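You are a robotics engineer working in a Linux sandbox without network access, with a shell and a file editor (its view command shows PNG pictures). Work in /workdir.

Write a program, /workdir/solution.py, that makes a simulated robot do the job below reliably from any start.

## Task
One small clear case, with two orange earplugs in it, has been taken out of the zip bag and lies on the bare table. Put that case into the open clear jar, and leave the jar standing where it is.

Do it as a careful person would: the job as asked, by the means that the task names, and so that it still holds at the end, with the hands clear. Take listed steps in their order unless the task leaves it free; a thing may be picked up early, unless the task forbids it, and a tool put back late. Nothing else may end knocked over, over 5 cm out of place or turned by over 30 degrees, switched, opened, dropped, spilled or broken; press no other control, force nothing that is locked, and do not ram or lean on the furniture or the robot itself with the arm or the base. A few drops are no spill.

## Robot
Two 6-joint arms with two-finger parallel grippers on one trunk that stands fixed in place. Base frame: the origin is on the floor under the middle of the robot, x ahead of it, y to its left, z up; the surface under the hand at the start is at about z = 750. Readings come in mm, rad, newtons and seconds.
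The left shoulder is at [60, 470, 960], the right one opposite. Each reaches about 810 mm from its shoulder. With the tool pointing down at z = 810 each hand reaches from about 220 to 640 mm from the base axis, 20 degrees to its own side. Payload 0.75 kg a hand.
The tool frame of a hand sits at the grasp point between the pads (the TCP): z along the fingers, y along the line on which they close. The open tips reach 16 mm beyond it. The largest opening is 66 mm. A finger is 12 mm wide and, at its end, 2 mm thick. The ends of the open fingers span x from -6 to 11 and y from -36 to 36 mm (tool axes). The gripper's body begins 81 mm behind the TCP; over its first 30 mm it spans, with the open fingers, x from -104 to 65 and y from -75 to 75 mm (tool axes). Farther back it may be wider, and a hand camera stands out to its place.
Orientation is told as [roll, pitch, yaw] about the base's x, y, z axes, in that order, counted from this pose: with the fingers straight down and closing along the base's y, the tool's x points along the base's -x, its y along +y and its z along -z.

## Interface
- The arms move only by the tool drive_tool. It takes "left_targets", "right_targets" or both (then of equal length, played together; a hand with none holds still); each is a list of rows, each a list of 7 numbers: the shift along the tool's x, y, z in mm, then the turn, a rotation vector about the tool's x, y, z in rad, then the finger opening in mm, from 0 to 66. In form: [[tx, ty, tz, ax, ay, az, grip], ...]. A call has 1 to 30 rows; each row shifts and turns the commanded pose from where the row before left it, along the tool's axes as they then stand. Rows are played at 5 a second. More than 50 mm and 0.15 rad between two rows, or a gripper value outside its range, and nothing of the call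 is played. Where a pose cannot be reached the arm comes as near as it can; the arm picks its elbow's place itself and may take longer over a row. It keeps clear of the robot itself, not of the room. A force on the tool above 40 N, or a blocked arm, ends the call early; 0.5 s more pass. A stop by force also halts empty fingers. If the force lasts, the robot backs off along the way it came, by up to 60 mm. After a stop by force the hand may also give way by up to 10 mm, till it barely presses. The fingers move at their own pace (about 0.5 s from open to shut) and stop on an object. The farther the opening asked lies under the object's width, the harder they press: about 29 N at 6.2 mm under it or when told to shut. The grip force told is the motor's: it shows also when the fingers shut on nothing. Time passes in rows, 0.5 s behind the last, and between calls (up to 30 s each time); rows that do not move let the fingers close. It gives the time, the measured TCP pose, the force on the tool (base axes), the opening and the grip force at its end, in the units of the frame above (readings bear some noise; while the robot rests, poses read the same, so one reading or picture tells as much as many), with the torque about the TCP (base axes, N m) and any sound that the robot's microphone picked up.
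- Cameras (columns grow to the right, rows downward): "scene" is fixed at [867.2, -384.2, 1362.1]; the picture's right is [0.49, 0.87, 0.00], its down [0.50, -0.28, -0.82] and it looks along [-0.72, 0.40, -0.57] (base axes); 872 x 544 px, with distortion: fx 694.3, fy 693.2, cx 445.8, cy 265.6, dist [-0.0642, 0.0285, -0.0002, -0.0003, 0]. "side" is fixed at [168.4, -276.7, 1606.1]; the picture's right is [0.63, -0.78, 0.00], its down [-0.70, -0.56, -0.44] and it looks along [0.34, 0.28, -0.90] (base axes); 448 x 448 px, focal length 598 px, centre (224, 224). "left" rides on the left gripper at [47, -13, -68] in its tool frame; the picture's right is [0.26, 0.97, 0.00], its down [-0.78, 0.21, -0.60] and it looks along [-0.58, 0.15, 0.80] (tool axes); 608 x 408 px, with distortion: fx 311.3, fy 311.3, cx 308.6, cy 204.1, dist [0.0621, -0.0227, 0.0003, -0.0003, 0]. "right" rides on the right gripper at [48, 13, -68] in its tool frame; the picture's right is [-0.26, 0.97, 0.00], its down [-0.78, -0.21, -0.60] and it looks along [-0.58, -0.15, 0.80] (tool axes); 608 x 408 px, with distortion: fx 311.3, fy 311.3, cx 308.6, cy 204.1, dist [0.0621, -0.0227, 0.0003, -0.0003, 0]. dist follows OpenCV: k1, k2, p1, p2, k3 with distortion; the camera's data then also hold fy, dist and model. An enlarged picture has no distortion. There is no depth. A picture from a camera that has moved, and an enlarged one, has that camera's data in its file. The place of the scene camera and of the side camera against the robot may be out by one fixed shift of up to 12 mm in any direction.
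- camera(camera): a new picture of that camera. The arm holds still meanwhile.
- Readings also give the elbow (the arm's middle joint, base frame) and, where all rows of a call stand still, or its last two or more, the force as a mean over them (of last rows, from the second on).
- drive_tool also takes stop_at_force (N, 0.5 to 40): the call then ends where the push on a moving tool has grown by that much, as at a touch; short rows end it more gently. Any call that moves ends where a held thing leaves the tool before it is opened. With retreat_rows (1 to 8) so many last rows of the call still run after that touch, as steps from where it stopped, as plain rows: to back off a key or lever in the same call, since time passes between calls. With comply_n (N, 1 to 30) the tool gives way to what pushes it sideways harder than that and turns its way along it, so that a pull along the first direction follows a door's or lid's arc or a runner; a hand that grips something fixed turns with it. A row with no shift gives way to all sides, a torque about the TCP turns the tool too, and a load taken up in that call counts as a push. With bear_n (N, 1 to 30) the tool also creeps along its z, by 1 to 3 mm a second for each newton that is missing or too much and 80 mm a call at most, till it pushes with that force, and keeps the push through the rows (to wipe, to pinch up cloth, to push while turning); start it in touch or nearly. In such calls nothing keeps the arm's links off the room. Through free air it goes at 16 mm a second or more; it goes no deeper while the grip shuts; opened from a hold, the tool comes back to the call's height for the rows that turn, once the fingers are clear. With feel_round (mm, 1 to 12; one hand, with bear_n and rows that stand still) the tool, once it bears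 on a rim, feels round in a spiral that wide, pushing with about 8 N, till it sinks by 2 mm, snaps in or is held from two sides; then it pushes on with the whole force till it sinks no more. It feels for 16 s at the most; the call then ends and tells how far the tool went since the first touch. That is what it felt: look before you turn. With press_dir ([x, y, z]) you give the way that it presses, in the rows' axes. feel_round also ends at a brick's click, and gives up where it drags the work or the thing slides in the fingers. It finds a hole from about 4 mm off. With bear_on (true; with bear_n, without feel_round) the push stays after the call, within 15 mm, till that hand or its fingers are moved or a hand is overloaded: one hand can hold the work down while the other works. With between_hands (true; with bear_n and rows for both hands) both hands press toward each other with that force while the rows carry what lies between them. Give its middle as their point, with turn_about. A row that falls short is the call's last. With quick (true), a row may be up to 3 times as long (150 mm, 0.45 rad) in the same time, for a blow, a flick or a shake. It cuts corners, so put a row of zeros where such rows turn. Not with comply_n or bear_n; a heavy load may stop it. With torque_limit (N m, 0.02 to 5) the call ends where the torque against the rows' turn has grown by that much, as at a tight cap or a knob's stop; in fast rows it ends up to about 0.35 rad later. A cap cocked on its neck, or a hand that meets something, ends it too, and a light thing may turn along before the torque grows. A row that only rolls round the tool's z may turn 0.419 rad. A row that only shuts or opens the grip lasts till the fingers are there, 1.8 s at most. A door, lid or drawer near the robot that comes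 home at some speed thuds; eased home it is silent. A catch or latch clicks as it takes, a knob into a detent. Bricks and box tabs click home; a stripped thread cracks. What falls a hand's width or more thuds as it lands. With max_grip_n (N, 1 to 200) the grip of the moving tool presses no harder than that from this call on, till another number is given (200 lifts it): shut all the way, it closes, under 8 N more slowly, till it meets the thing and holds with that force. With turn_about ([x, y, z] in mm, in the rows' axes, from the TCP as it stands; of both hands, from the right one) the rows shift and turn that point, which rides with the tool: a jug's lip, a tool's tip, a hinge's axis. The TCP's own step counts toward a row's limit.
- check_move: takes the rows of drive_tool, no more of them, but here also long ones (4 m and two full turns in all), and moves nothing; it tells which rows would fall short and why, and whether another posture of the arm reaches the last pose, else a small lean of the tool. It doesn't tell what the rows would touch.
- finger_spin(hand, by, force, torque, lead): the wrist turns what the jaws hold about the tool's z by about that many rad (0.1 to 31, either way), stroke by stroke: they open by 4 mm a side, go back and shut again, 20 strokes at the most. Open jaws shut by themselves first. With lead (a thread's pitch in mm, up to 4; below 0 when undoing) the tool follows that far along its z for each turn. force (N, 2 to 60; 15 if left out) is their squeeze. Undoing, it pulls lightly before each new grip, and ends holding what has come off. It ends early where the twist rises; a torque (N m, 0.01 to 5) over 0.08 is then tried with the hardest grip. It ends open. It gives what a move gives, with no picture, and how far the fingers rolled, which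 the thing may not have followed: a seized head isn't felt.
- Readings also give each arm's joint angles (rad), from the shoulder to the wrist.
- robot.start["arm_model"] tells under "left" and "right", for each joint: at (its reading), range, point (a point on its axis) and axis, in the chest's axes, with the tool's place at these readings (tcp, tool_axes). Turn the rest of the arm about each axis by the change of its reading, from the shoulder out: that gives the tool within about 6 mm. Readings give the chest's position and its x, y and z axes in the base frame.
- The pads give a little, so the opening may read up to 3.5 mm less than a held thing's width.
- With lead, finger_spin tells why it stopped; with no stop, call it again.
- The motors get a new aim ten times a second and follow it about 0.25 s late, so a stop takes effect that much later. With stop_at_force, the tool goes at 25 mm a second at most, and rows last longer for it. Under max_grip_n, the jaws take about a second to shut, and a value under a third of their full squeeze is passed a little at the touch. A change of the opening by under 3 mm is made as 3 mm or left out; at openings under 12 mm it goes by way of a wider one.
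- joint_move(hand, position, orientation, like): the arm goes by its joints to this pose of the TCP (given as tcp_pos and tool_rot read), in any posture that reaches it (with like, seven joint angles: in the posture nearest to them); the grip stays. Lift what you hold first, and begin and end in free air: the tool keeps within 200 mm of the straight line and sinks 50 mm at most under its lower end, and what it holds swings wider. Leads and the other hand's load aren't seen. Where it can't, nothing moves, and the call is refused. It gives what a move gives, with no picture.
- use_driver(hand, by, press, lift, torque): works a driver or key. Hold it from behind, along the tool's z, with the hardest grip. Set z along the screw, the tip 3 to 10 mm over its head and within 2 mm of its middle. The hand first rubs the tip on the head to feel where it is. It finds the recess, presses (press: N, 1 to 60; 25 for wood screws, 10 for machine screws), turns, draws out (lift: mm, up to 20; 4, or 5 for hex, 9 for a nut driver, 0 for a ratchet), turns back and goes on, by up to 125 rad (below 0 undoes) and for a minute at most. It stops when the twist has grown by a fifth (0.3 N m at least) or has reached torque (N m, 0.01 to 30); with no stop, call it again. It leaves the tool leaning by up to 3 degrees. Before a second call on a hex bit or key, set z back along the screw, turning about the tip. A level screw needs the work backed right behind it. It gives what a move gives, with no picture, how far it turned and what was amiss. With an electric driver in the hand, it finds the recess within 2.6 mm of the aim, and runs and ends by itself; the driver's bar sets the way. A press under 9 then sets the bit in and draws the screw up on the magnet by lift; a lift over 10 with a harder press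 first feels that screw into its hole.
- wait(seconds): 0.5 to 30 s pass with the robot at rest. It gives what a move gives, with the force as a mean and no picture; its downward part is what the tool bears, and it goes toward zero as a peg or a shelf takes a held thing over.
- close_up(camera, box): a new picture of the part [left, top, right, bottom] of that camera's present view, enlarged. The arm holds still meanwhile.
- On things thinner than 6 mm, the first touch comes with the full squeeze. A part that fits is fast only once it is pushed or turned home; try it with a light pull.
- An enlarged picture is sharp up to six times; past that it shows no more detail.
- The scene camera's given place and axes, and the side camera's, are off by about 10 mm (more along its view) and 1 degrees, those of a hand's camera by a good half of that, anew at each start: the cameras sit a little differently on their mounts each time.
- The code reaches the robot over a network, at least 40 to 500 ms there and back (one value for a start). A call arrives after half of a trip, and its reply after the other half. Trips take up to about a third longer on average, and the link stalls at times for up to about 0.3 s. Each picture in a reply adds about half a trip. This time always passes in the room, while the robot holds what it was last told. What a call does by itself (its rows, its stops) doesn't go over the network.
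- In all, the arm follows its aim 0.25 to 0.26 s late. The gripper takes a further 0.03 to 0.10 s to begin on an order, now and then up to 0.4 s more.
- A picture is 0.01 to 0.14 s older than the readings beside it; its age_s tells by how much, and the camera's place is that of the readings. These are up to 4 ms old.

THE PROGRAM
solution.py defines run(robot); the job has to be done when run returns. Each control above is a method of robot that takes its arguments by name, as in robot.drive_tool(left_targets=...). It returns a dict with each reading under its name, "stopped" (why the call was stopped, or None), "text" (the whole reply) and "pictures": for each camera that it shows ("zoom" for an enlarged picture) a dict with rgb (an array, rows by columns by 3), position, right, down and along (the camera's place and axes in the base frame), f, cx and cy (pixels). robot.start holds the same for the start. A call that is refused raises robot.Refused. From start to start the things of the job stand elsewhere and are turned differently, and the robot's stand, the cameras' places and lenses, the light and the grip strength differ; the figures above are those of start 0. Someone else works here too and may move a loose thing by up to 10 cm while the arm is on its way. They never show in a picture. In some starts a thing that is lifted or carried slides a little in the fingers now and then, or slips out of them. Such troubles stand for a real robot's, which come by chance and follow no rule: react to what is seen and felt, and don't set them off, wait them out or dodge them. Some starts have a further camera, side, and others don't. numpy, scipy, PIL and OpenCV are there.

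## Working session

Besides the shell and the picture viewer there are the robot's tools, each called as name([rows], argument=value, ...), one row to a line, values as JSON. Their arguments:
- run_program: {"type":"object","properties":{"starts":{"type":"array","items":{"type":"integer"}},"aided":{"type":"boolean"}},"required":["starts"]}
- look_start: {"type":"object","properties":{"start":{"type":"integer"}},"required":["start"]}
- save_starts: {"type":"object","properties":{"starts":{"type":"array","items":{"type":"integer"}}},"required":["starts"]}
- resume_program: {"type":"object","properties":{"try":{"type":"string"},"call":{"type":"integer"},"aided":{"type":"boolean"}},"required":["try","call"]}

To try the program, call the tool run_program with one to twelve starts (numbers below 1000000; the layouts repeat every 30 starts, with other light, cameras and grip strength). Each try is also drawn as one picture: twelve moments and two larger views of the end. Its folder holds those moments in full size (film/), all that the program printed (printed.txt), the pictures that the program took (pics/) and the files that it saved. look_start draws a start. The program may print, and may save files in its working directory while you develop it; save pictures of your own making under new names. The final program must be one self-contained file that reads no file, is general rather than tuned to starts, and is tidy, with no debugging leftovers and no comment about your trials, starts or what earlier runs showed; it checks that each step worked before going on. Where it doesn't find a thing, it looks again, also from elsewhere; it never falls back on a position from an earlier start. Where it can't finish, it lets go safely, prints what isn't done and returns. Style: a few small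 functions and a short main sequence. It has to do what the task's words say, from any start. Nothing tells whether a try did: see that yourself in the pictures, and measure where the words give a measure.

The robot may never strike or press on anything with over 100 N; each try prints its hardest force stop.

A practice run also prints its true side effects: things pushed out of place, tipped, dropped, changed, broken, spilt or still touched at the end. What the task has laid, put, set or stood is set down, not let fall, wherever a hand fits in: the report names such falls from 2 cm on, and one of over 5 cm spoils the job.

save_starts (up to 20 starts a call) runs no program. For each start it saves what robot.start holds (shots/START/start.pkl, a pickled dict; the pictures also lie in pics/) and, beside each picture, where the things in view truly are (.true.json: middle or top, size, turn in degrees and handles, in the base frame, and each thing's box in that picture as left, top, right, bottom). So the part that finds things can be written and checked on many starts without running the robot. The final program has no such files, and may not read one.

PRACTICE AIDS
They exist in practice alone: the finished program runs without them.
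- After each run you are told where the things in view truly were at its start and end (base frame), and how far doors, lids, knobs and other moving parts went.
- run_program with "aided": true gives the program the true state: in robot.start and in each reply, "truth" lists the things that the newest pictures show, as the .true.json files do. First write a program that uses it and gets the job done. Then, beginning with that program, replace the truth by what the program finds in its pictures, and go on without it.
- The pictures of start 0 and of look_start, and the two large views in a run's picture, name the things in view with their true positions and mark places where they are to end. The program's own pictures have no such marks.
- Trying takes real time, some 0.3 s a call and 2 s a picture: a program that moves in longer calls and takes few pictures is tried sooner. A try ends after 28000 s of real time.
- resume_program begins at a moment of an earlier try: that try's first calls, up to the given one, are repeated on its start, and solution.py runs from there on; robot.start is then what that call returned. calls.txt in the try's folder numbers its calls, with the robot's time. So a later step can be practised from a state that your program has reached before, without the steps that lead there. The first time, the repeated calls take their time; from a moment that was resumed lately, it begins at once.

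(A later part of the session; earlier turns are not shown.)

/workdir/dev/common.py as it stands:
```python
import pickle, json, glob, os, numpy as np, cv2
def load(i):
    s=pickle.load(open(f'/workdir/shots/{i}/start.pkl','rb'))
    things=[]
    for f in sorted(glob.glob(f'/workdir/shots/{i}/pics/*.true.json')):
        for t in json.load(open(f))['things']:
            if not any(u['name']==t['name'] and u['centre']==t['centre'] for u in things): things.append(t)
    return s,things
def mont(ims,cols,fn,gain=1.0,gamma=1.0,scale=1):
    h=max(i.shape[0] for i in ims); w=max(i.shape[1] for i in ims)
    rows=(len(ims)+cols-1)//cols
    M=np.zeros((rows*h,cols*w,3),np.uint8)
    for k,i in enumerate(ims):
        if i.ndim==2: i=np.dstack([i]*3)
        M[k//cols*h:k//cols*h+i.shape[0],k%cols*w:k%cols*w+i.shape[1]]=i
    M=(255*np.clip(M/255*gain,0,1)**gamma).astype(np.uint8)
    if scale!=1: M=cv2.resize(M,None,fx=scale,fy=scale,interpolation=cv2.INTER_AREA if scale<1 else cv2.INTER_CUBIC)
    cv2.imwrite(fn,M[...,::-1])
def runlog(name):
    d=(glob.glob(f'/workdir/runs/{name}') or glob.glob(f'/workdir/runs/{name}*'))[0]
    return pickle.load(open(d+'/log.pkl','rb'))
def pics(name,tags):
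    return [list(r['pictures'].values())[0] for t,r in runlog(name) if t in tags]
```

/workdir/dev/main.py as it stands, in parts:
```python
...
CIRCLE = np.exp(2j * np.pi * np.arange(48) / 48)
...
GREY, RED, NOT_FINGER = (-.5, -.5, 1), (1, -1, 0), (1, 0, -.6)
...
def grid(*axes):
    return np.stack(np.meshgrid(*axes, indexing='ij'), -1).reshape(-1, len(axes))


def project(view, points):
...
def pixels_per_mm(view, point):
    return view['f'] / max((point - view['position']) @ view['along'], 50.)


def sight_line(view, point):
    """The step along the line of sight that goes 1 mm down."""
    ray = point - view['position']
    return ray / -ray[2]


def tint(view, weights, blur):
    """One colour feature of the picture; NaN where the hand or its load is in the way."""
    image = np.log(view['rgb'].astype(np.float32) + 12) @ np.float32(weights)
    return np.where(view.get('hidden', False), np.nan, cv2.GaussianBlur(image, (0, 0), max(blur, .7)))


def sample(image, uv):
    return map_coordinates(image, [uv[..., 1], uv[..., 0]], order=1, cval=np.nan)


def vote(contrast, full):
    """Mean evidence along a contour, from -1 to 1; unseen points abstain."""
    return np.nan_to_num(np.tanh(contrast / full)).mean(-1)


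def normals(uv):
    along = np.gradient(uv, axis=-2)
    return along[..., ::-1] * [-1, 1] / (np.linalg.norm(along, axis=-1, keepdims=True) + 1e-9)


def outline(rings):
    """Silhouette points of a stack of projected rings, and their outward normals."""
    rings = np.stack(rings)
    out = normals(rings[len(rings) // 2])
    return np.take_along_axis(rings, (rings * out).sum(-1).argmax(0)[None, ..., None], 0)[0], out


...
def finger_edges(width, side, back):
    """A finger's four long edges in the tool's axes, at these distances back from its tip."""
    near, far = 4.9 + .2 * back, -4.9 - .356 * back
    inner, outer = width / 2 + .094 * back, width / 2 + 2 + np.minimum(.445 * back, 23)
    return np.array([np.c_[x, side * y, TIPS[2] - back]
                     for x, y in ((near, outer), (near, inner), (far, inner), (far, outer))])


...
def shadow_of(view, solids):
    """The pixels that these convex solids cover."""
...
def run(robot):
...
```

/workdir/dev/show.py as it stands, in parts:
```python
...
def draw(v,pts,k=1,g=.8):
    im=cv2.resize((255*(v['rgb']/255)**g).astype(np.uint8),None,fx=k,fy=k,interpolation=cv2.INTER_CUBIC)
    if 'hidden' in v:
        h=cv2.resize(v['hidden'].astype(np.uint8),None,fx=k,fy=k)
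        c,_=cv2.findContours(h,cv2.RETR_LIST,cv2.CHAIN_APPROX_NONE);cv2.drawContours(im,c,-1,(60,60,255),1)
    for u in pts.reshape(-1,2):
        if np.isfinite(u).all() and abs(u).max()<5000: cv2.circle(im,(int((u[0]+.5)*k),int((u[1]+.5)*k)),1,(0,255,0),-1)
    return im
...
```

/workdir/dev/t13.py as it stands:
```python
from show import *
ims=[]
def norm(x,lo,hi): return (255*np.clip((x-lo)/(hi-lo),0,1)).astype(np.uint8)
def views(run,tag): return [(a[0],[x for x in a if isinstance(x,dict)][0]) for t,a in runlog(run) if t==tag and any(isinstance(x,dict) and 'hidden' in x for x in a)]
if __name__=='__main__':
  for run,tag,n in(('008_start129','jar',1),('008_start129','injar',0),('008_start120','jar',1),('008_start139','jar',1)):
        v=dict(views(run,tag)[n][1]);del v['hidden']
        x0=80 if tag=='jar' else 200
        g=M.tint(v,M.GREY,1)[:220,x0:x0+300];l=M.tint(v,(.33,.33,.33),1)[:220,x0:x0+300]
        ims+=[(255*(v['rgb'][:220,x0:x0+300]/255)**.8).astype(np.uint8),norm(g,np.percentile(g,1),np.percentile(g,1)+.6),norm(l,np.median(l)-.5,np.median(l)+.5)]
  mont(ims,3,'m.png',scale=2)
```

View /workdir/dev/m.png

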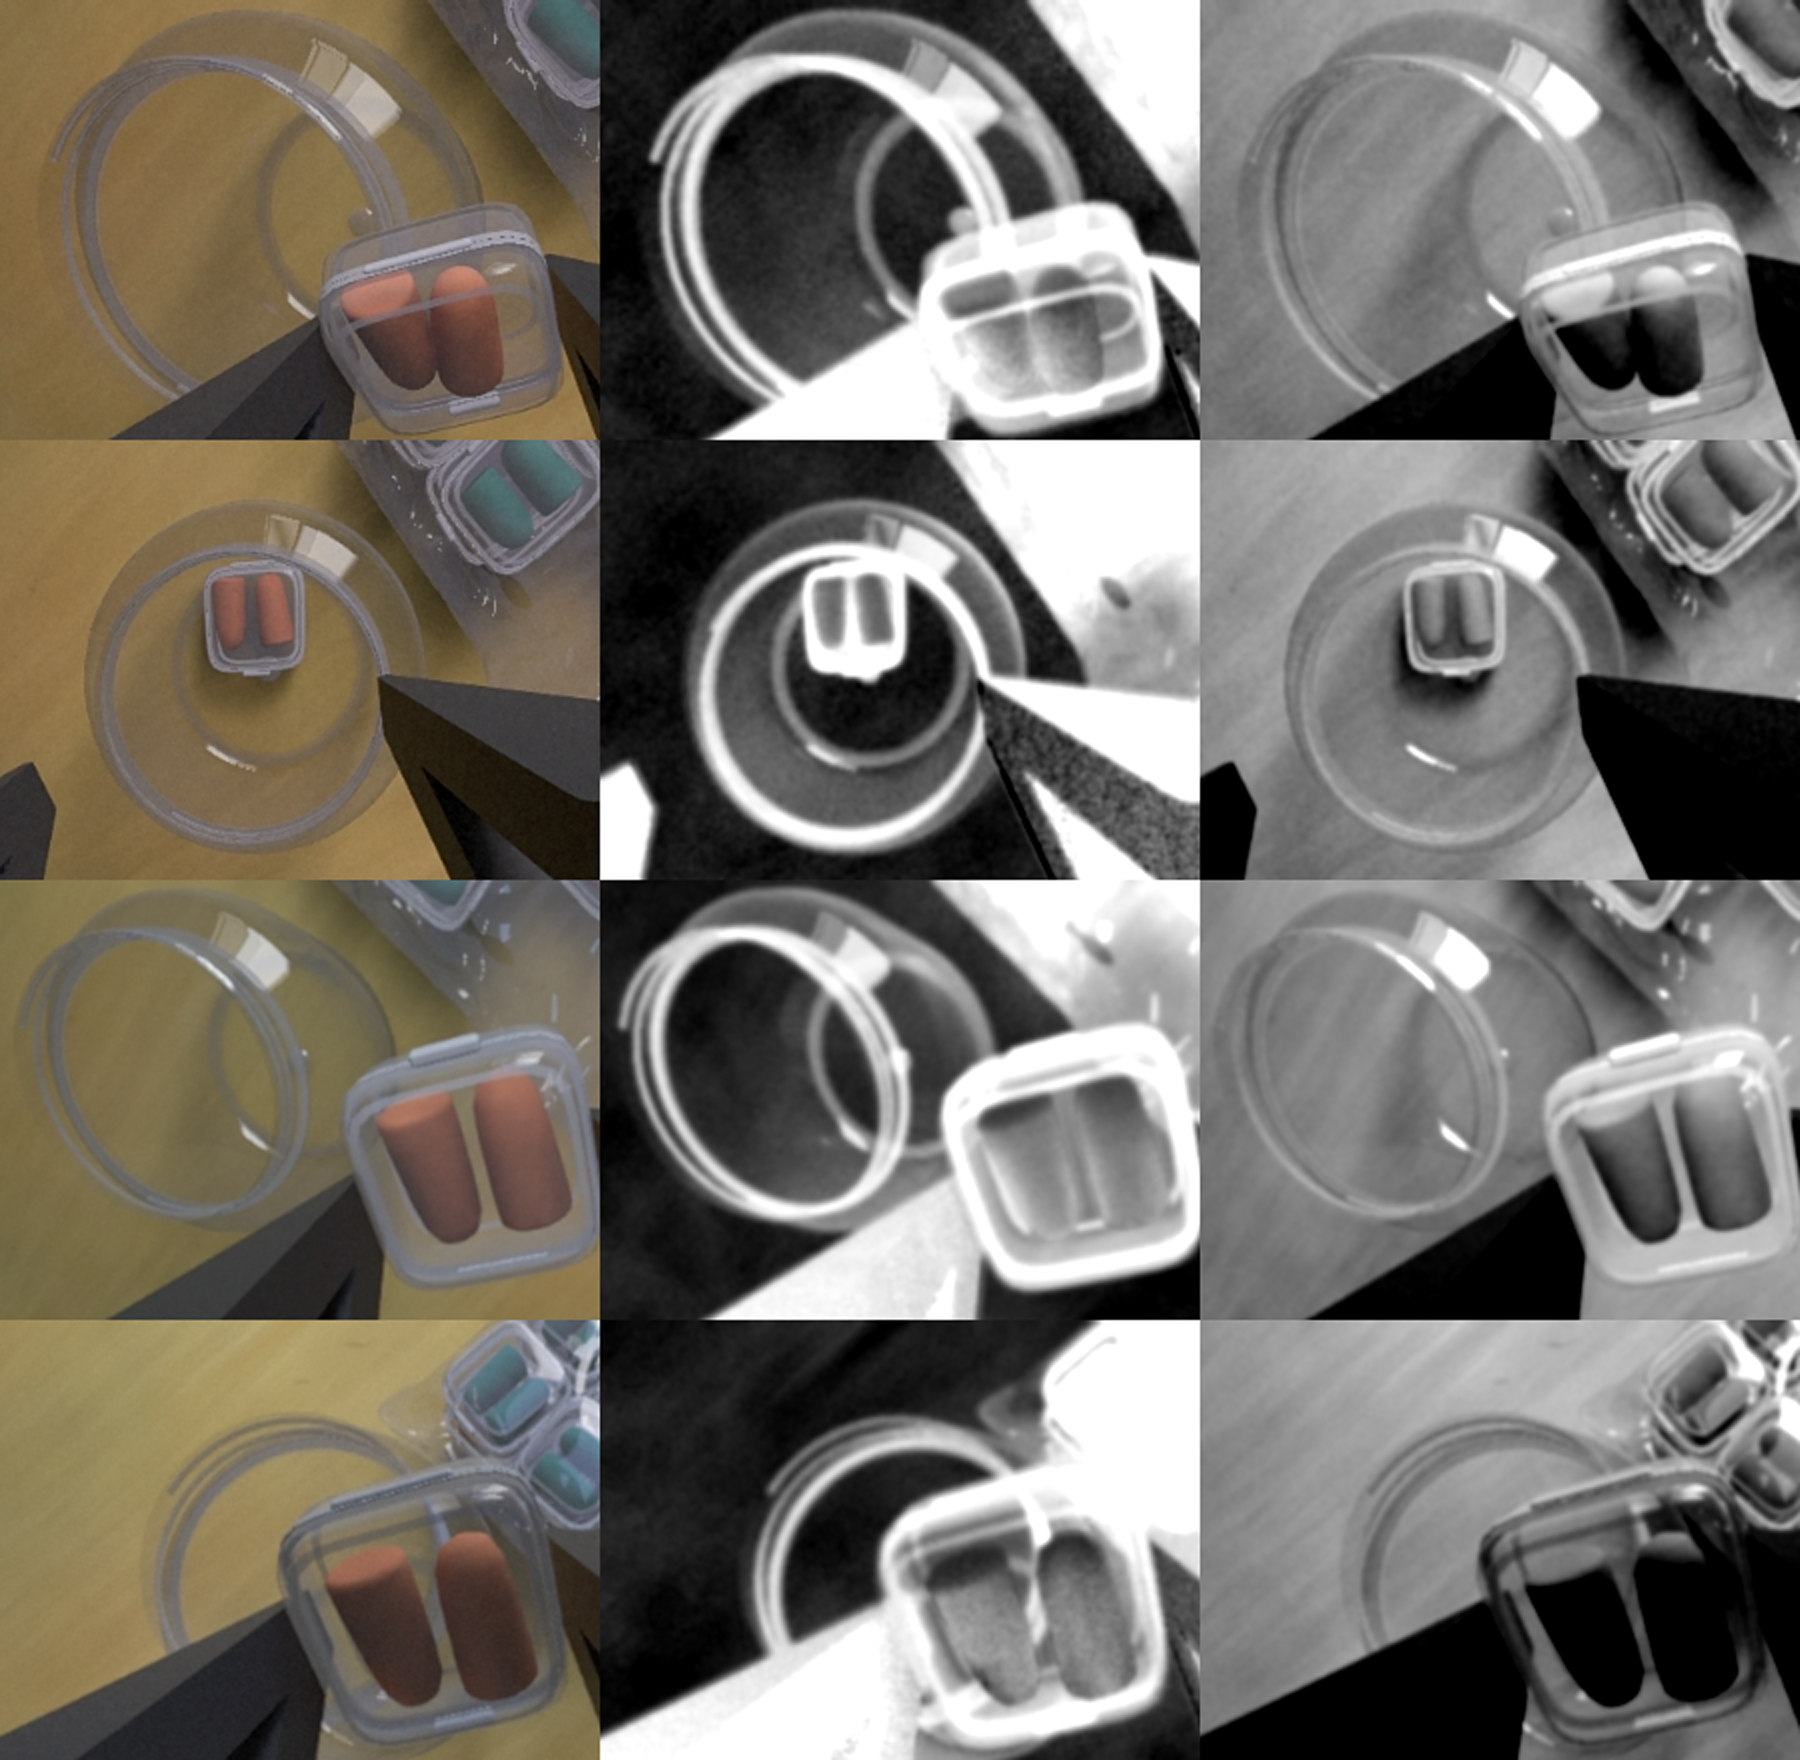

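```bash
cd /workdir/dev; cat > jfit.py <<'E'
from show import *
from t13 import views
from main import project,sample,vote,normals,outline,tint,GREY,CIRCLE,pixels_per_mm,sight_line,grid
import hv,time
def climb(score,best,spans,rounds=14,n=250):
    random=np.random.default_rng(0);spans=np.array(spans,float);spread=spans.T@spans
    for _ in range(rounds):
        tries=random.multivariate_normal(best,spread,n)
        top=tries[np.argsort(-score(tries))[:n//10]]
        spread=.8*(top-best).T@(top-best)/len(top)+.2*spread
        best=top.mean(0)
    return best,score(best[None])[0]
def pts(view,poses,r,h):
    flat=r*CIRCLE;tilt=poses[:,3:4]+1j*poses[:,4:5]
    xy=poses[:,:1]+1j*poses[:,1:2]+flat+tilt*h
    return project(view,np.stack([xy.real,xy.imag,poses[:,2:3]+h-(flat*tilt.conj()).real],-1))
G0=dict(r1=34.7,h1=-15.,r2=34.7,h2=-6.,rn=36.8,hn=-14.5,rf=36.5,hf=-99.,b0=40,b1=44,b2=48,b3=49.8,b4=49.5,b5=45,rt=36.)
def contours(view,poses,G):
    rings=np.stack([pts(view,poses,G['r1'],G['h1']),pts(view,poses,G['r2'],G['h2'])])
    out=normals(rings[0]);ap=np.take_along_axis(rings,(rings*out).sum(-1).argmin(0)[None,...,None],0)[0]
    belly=outline([pts(view,poses,G[k],h) for k,h in(('b0',-98),('b1',-87),('b2',-70),('b3',-50),('b4',-37),('b5',-24),('rt',0))])
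    neck=pts(view,poses,G['rn'],G['hn']);foot=pts(view,poses,G['rf'],G['hf'])
    return (ap,out),belly,(neck,normals(neck)),(foot,normals(foot))
def terms(view,grey,s,poses,G):
    (ap,o1),(be,o2),(ne,o3),(fo,o4)=contours(view,poses,G)
    g=max(1.2,1.2*s)
    def ridge(uv,o,gap):
        a,b=sample(grey,uv+gap*o),sample(grey,uv-gap*o)
        return sample(grey,uv)-(a+b)/2-.3*abs(a-b)
    return np.array([(sample(grey,ap+g*o1)-sample(grey,ap-g*o1))/.3,(sample(grey,be-g*o2)-sample(grey,be+g*o2))/.1,ridge(ne,o3,max(2,3*s))/.25,ridge(fo,o4,max(2,2*s))/.12])
W=np.array([.35,.25,.15,.25])
def score(view,grey,s,poses,G=G0):
    c=terms(view,grey,s,poses,G);seen=W@np.isfinite(c).mean(-1)
    return W@vote(c,1)/(.6*seen+.4)-(poses[:,3:]**2).sum(1)*2
def fit(v,near,G=G0,seeds=None):
    s=pixels_per_mm(v,near);axes=np.eye(5);axes[2,:3]=sight_line(v,near)
    st=np.arange(-21,22,3.)
    tries=np.r_[near,0,0]+grid(st,st,np.arange(-18,19,6.))@axes[:3]
    sc=score(v,tint(v,GREY,1.2*s),2*s,tries,G)
    grey=tint(v,GREY,.5*s);fits=[]
    for _ in range(3):
        p=tries[sc.argmax()];sc[np.linalg.norm(tries-p,axis=1)<9]=-1
        fits.append(climb(lambda q:score(v,grey,s,q,G),p,axes*np.c_[[2,2,5,.05,.05]]))
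    fits.sort(key=lambda f:-f[1]);return fits,grey,s
def dataset():
    D=[]
    for run,J in(('008_start120',(505,-48)),('008_start129',(505,-48)),('008_start139',(605,-48))):
        for tag in('jar','release','injar'):
            for p,v in views(run,tag)[:7]:
                v=dict(v)
                if tag!='injar':
                    T,R,_=v['tool'];v['hidden']=M.shadow_of(v,[M.finger_edges(35,sd,np.array([0,52.])).reshape(-1,3)@R.T+T for sd in(-1,1)]+[np.c_[(19*M.SQUARE).real,(19*M.SQUARE).imag,np.tile([5,20.],24)][::3]@R.T+T])
                D.append((run[-3:]+tag,v,np.r_[J,850.]))
    return D
if __name__=='__main__':
    ims=[]
    for name,v,J in dataset():
        t0=time.time();fits,grey,s=fit(v,J);p=fits[0][0]
        print(name,(p[:3]-J).round(1),np.degrees(p[3:]).round(1),[round(float(f[1]),2) for f in fits],[round(f[0][2]-850) for f in fits],vote(terms(v,grey,s,p[None],G0),1).ravel().round(2),round(time.time()-t0,1))
        c=contours(v,p[None],G0);ims.append(draw(v,np.vstack([c[0][0],c[1][0],c[3][0]]))[:310,60:520])
    mont(ims,4,'m.png')
E
python3 jfit.py
```

```text
120jar [ -1.3 -12.6 -16.6] [-4.7  4.7] [0.57, 0.57, 0.57] [-17, -17, -16] [0.71 0.54 0.39 0.31] 0.5
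120jar [ -6.9 -12.4 -20.3] [-4.7  4.6] [0.61, 0.61, 0.27] [-20, -20, -10] [0.79 0.55 0.57 0.33] 0.5
120jar [ -8.   -4.9 -15. ] [-5.1  4.1] [0.52, 0.52, 0.37] [-15, -15, -5] [0.51 0.36 0.28 0.37] 0.5
120jar [-1.1  0.1 -4.9] [-4.7  4. ] [0.52, 0.52, 0.28] [-5, -5, 4] [0.37 0.31 0.3  0.44] 0.5
120release [-1.7 -0.1 -4.8] [-2.7  4.1] [0.54, 0.54, 0.33] [-5, -5, -14] [0.6  0.55 0.49 0.01] 0.5
120injar [ 2.8 -3.6 -5.9] [-4.6  3.9] [0.69, 0.69, 0.67] [-6, -6, -4] [0.8  0.65 0.69 0.52] 0.5
129jar [  4.8   5.3 -11.5] [-4.   2.6] [0.6, 0.6, 0.6] [-12, -11, -12] [0.79 0.55 0.46 0.26] 0.5
129jar [-2.   7.9 -8.8] [-4.8  2.4] [0.57, 0.57, 0.57] [-9, -9, -9] [0.55 0.47 0.38 0.32] 0.5
129jar [-2.6  8.6 -1.1] [-5.4  1. ] [0.52, 0.35, 0.3] [-1, -19, -17] [0.36 0.67 0.35 0.12] 0.5
129release [-3.2 10.2 -1.3] [-3.4  1.5] [0.6, 0.43, 0.43] [-1, -17, -17] [0.51 0.63 0.42 0.13] 0.5
129injar [ 0.8  7.7 -0.4] [-4.9  1.6] [0.69, 0.69, 0.69] [0, 0, 0] [0.72 0.87 0.68 0.46] 0.5
139jar [ 0.8 -0.7 -0.6] [ 1.2 -1.4] [0.55, 0.55, 0.55] [-1, -1, -1] [0.59 0.39 0.44 0.08] 0.5
139jar [-0.3  0.3 -5.2] [-0.2 -0.1] [0.42, 0.42, 0.42] [-5, -4, -4] [0.3  0.42 0.24 0.  ] 0.5
139jar [ 1.4 -0.5 -0.8] [ 1.8 -0.8] [0.57, 0.57, 0.57] [-1, -1, -1] [0.69 0.37 0.48 0.07] 0.5
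139jar [ 0.7 -1.3 -2.9] [ 1.4 -0.5] [0.41, 0.4, 0.4] [-3, -5, -5] [0.29 0.39 0.24 0.  ] 0.5
139jar [ 1.5 -0.4 -0.6] [ 1.9 -0.8] [0.56, 0.56, 0.56] [-1, -1, -1] [0.61 0.39 0.44 0.09] 0.5
139jar [ 1.2  4.  -8.2] [3.7 1.6] [0.42, 0.42, 0.42] [-8, -4, -4] [0.31 0.44 0.25 0.  ] 0.6
139jar [-1.  -4.5 -5.8] [ 1.9 -1.1] [0.48, 0.48, 0.48] [-6, -6, -6] [0.26 0.32 0.26 0.33] 0.5
139release [-1.4 -6.  -9.8] [ 2.  -1.7] [0.46, 0.46, 0.46] [-10, -10, -10] [0.24 0.27 0.23 0.39] 0.5
139injar [-1.  -3.7 -4.2] [ 2.1 -1.4] [0.65, 0.65, 0.65] [-4, -4, -4] [0.78 0.76 0.64 0.32] 0.5
```

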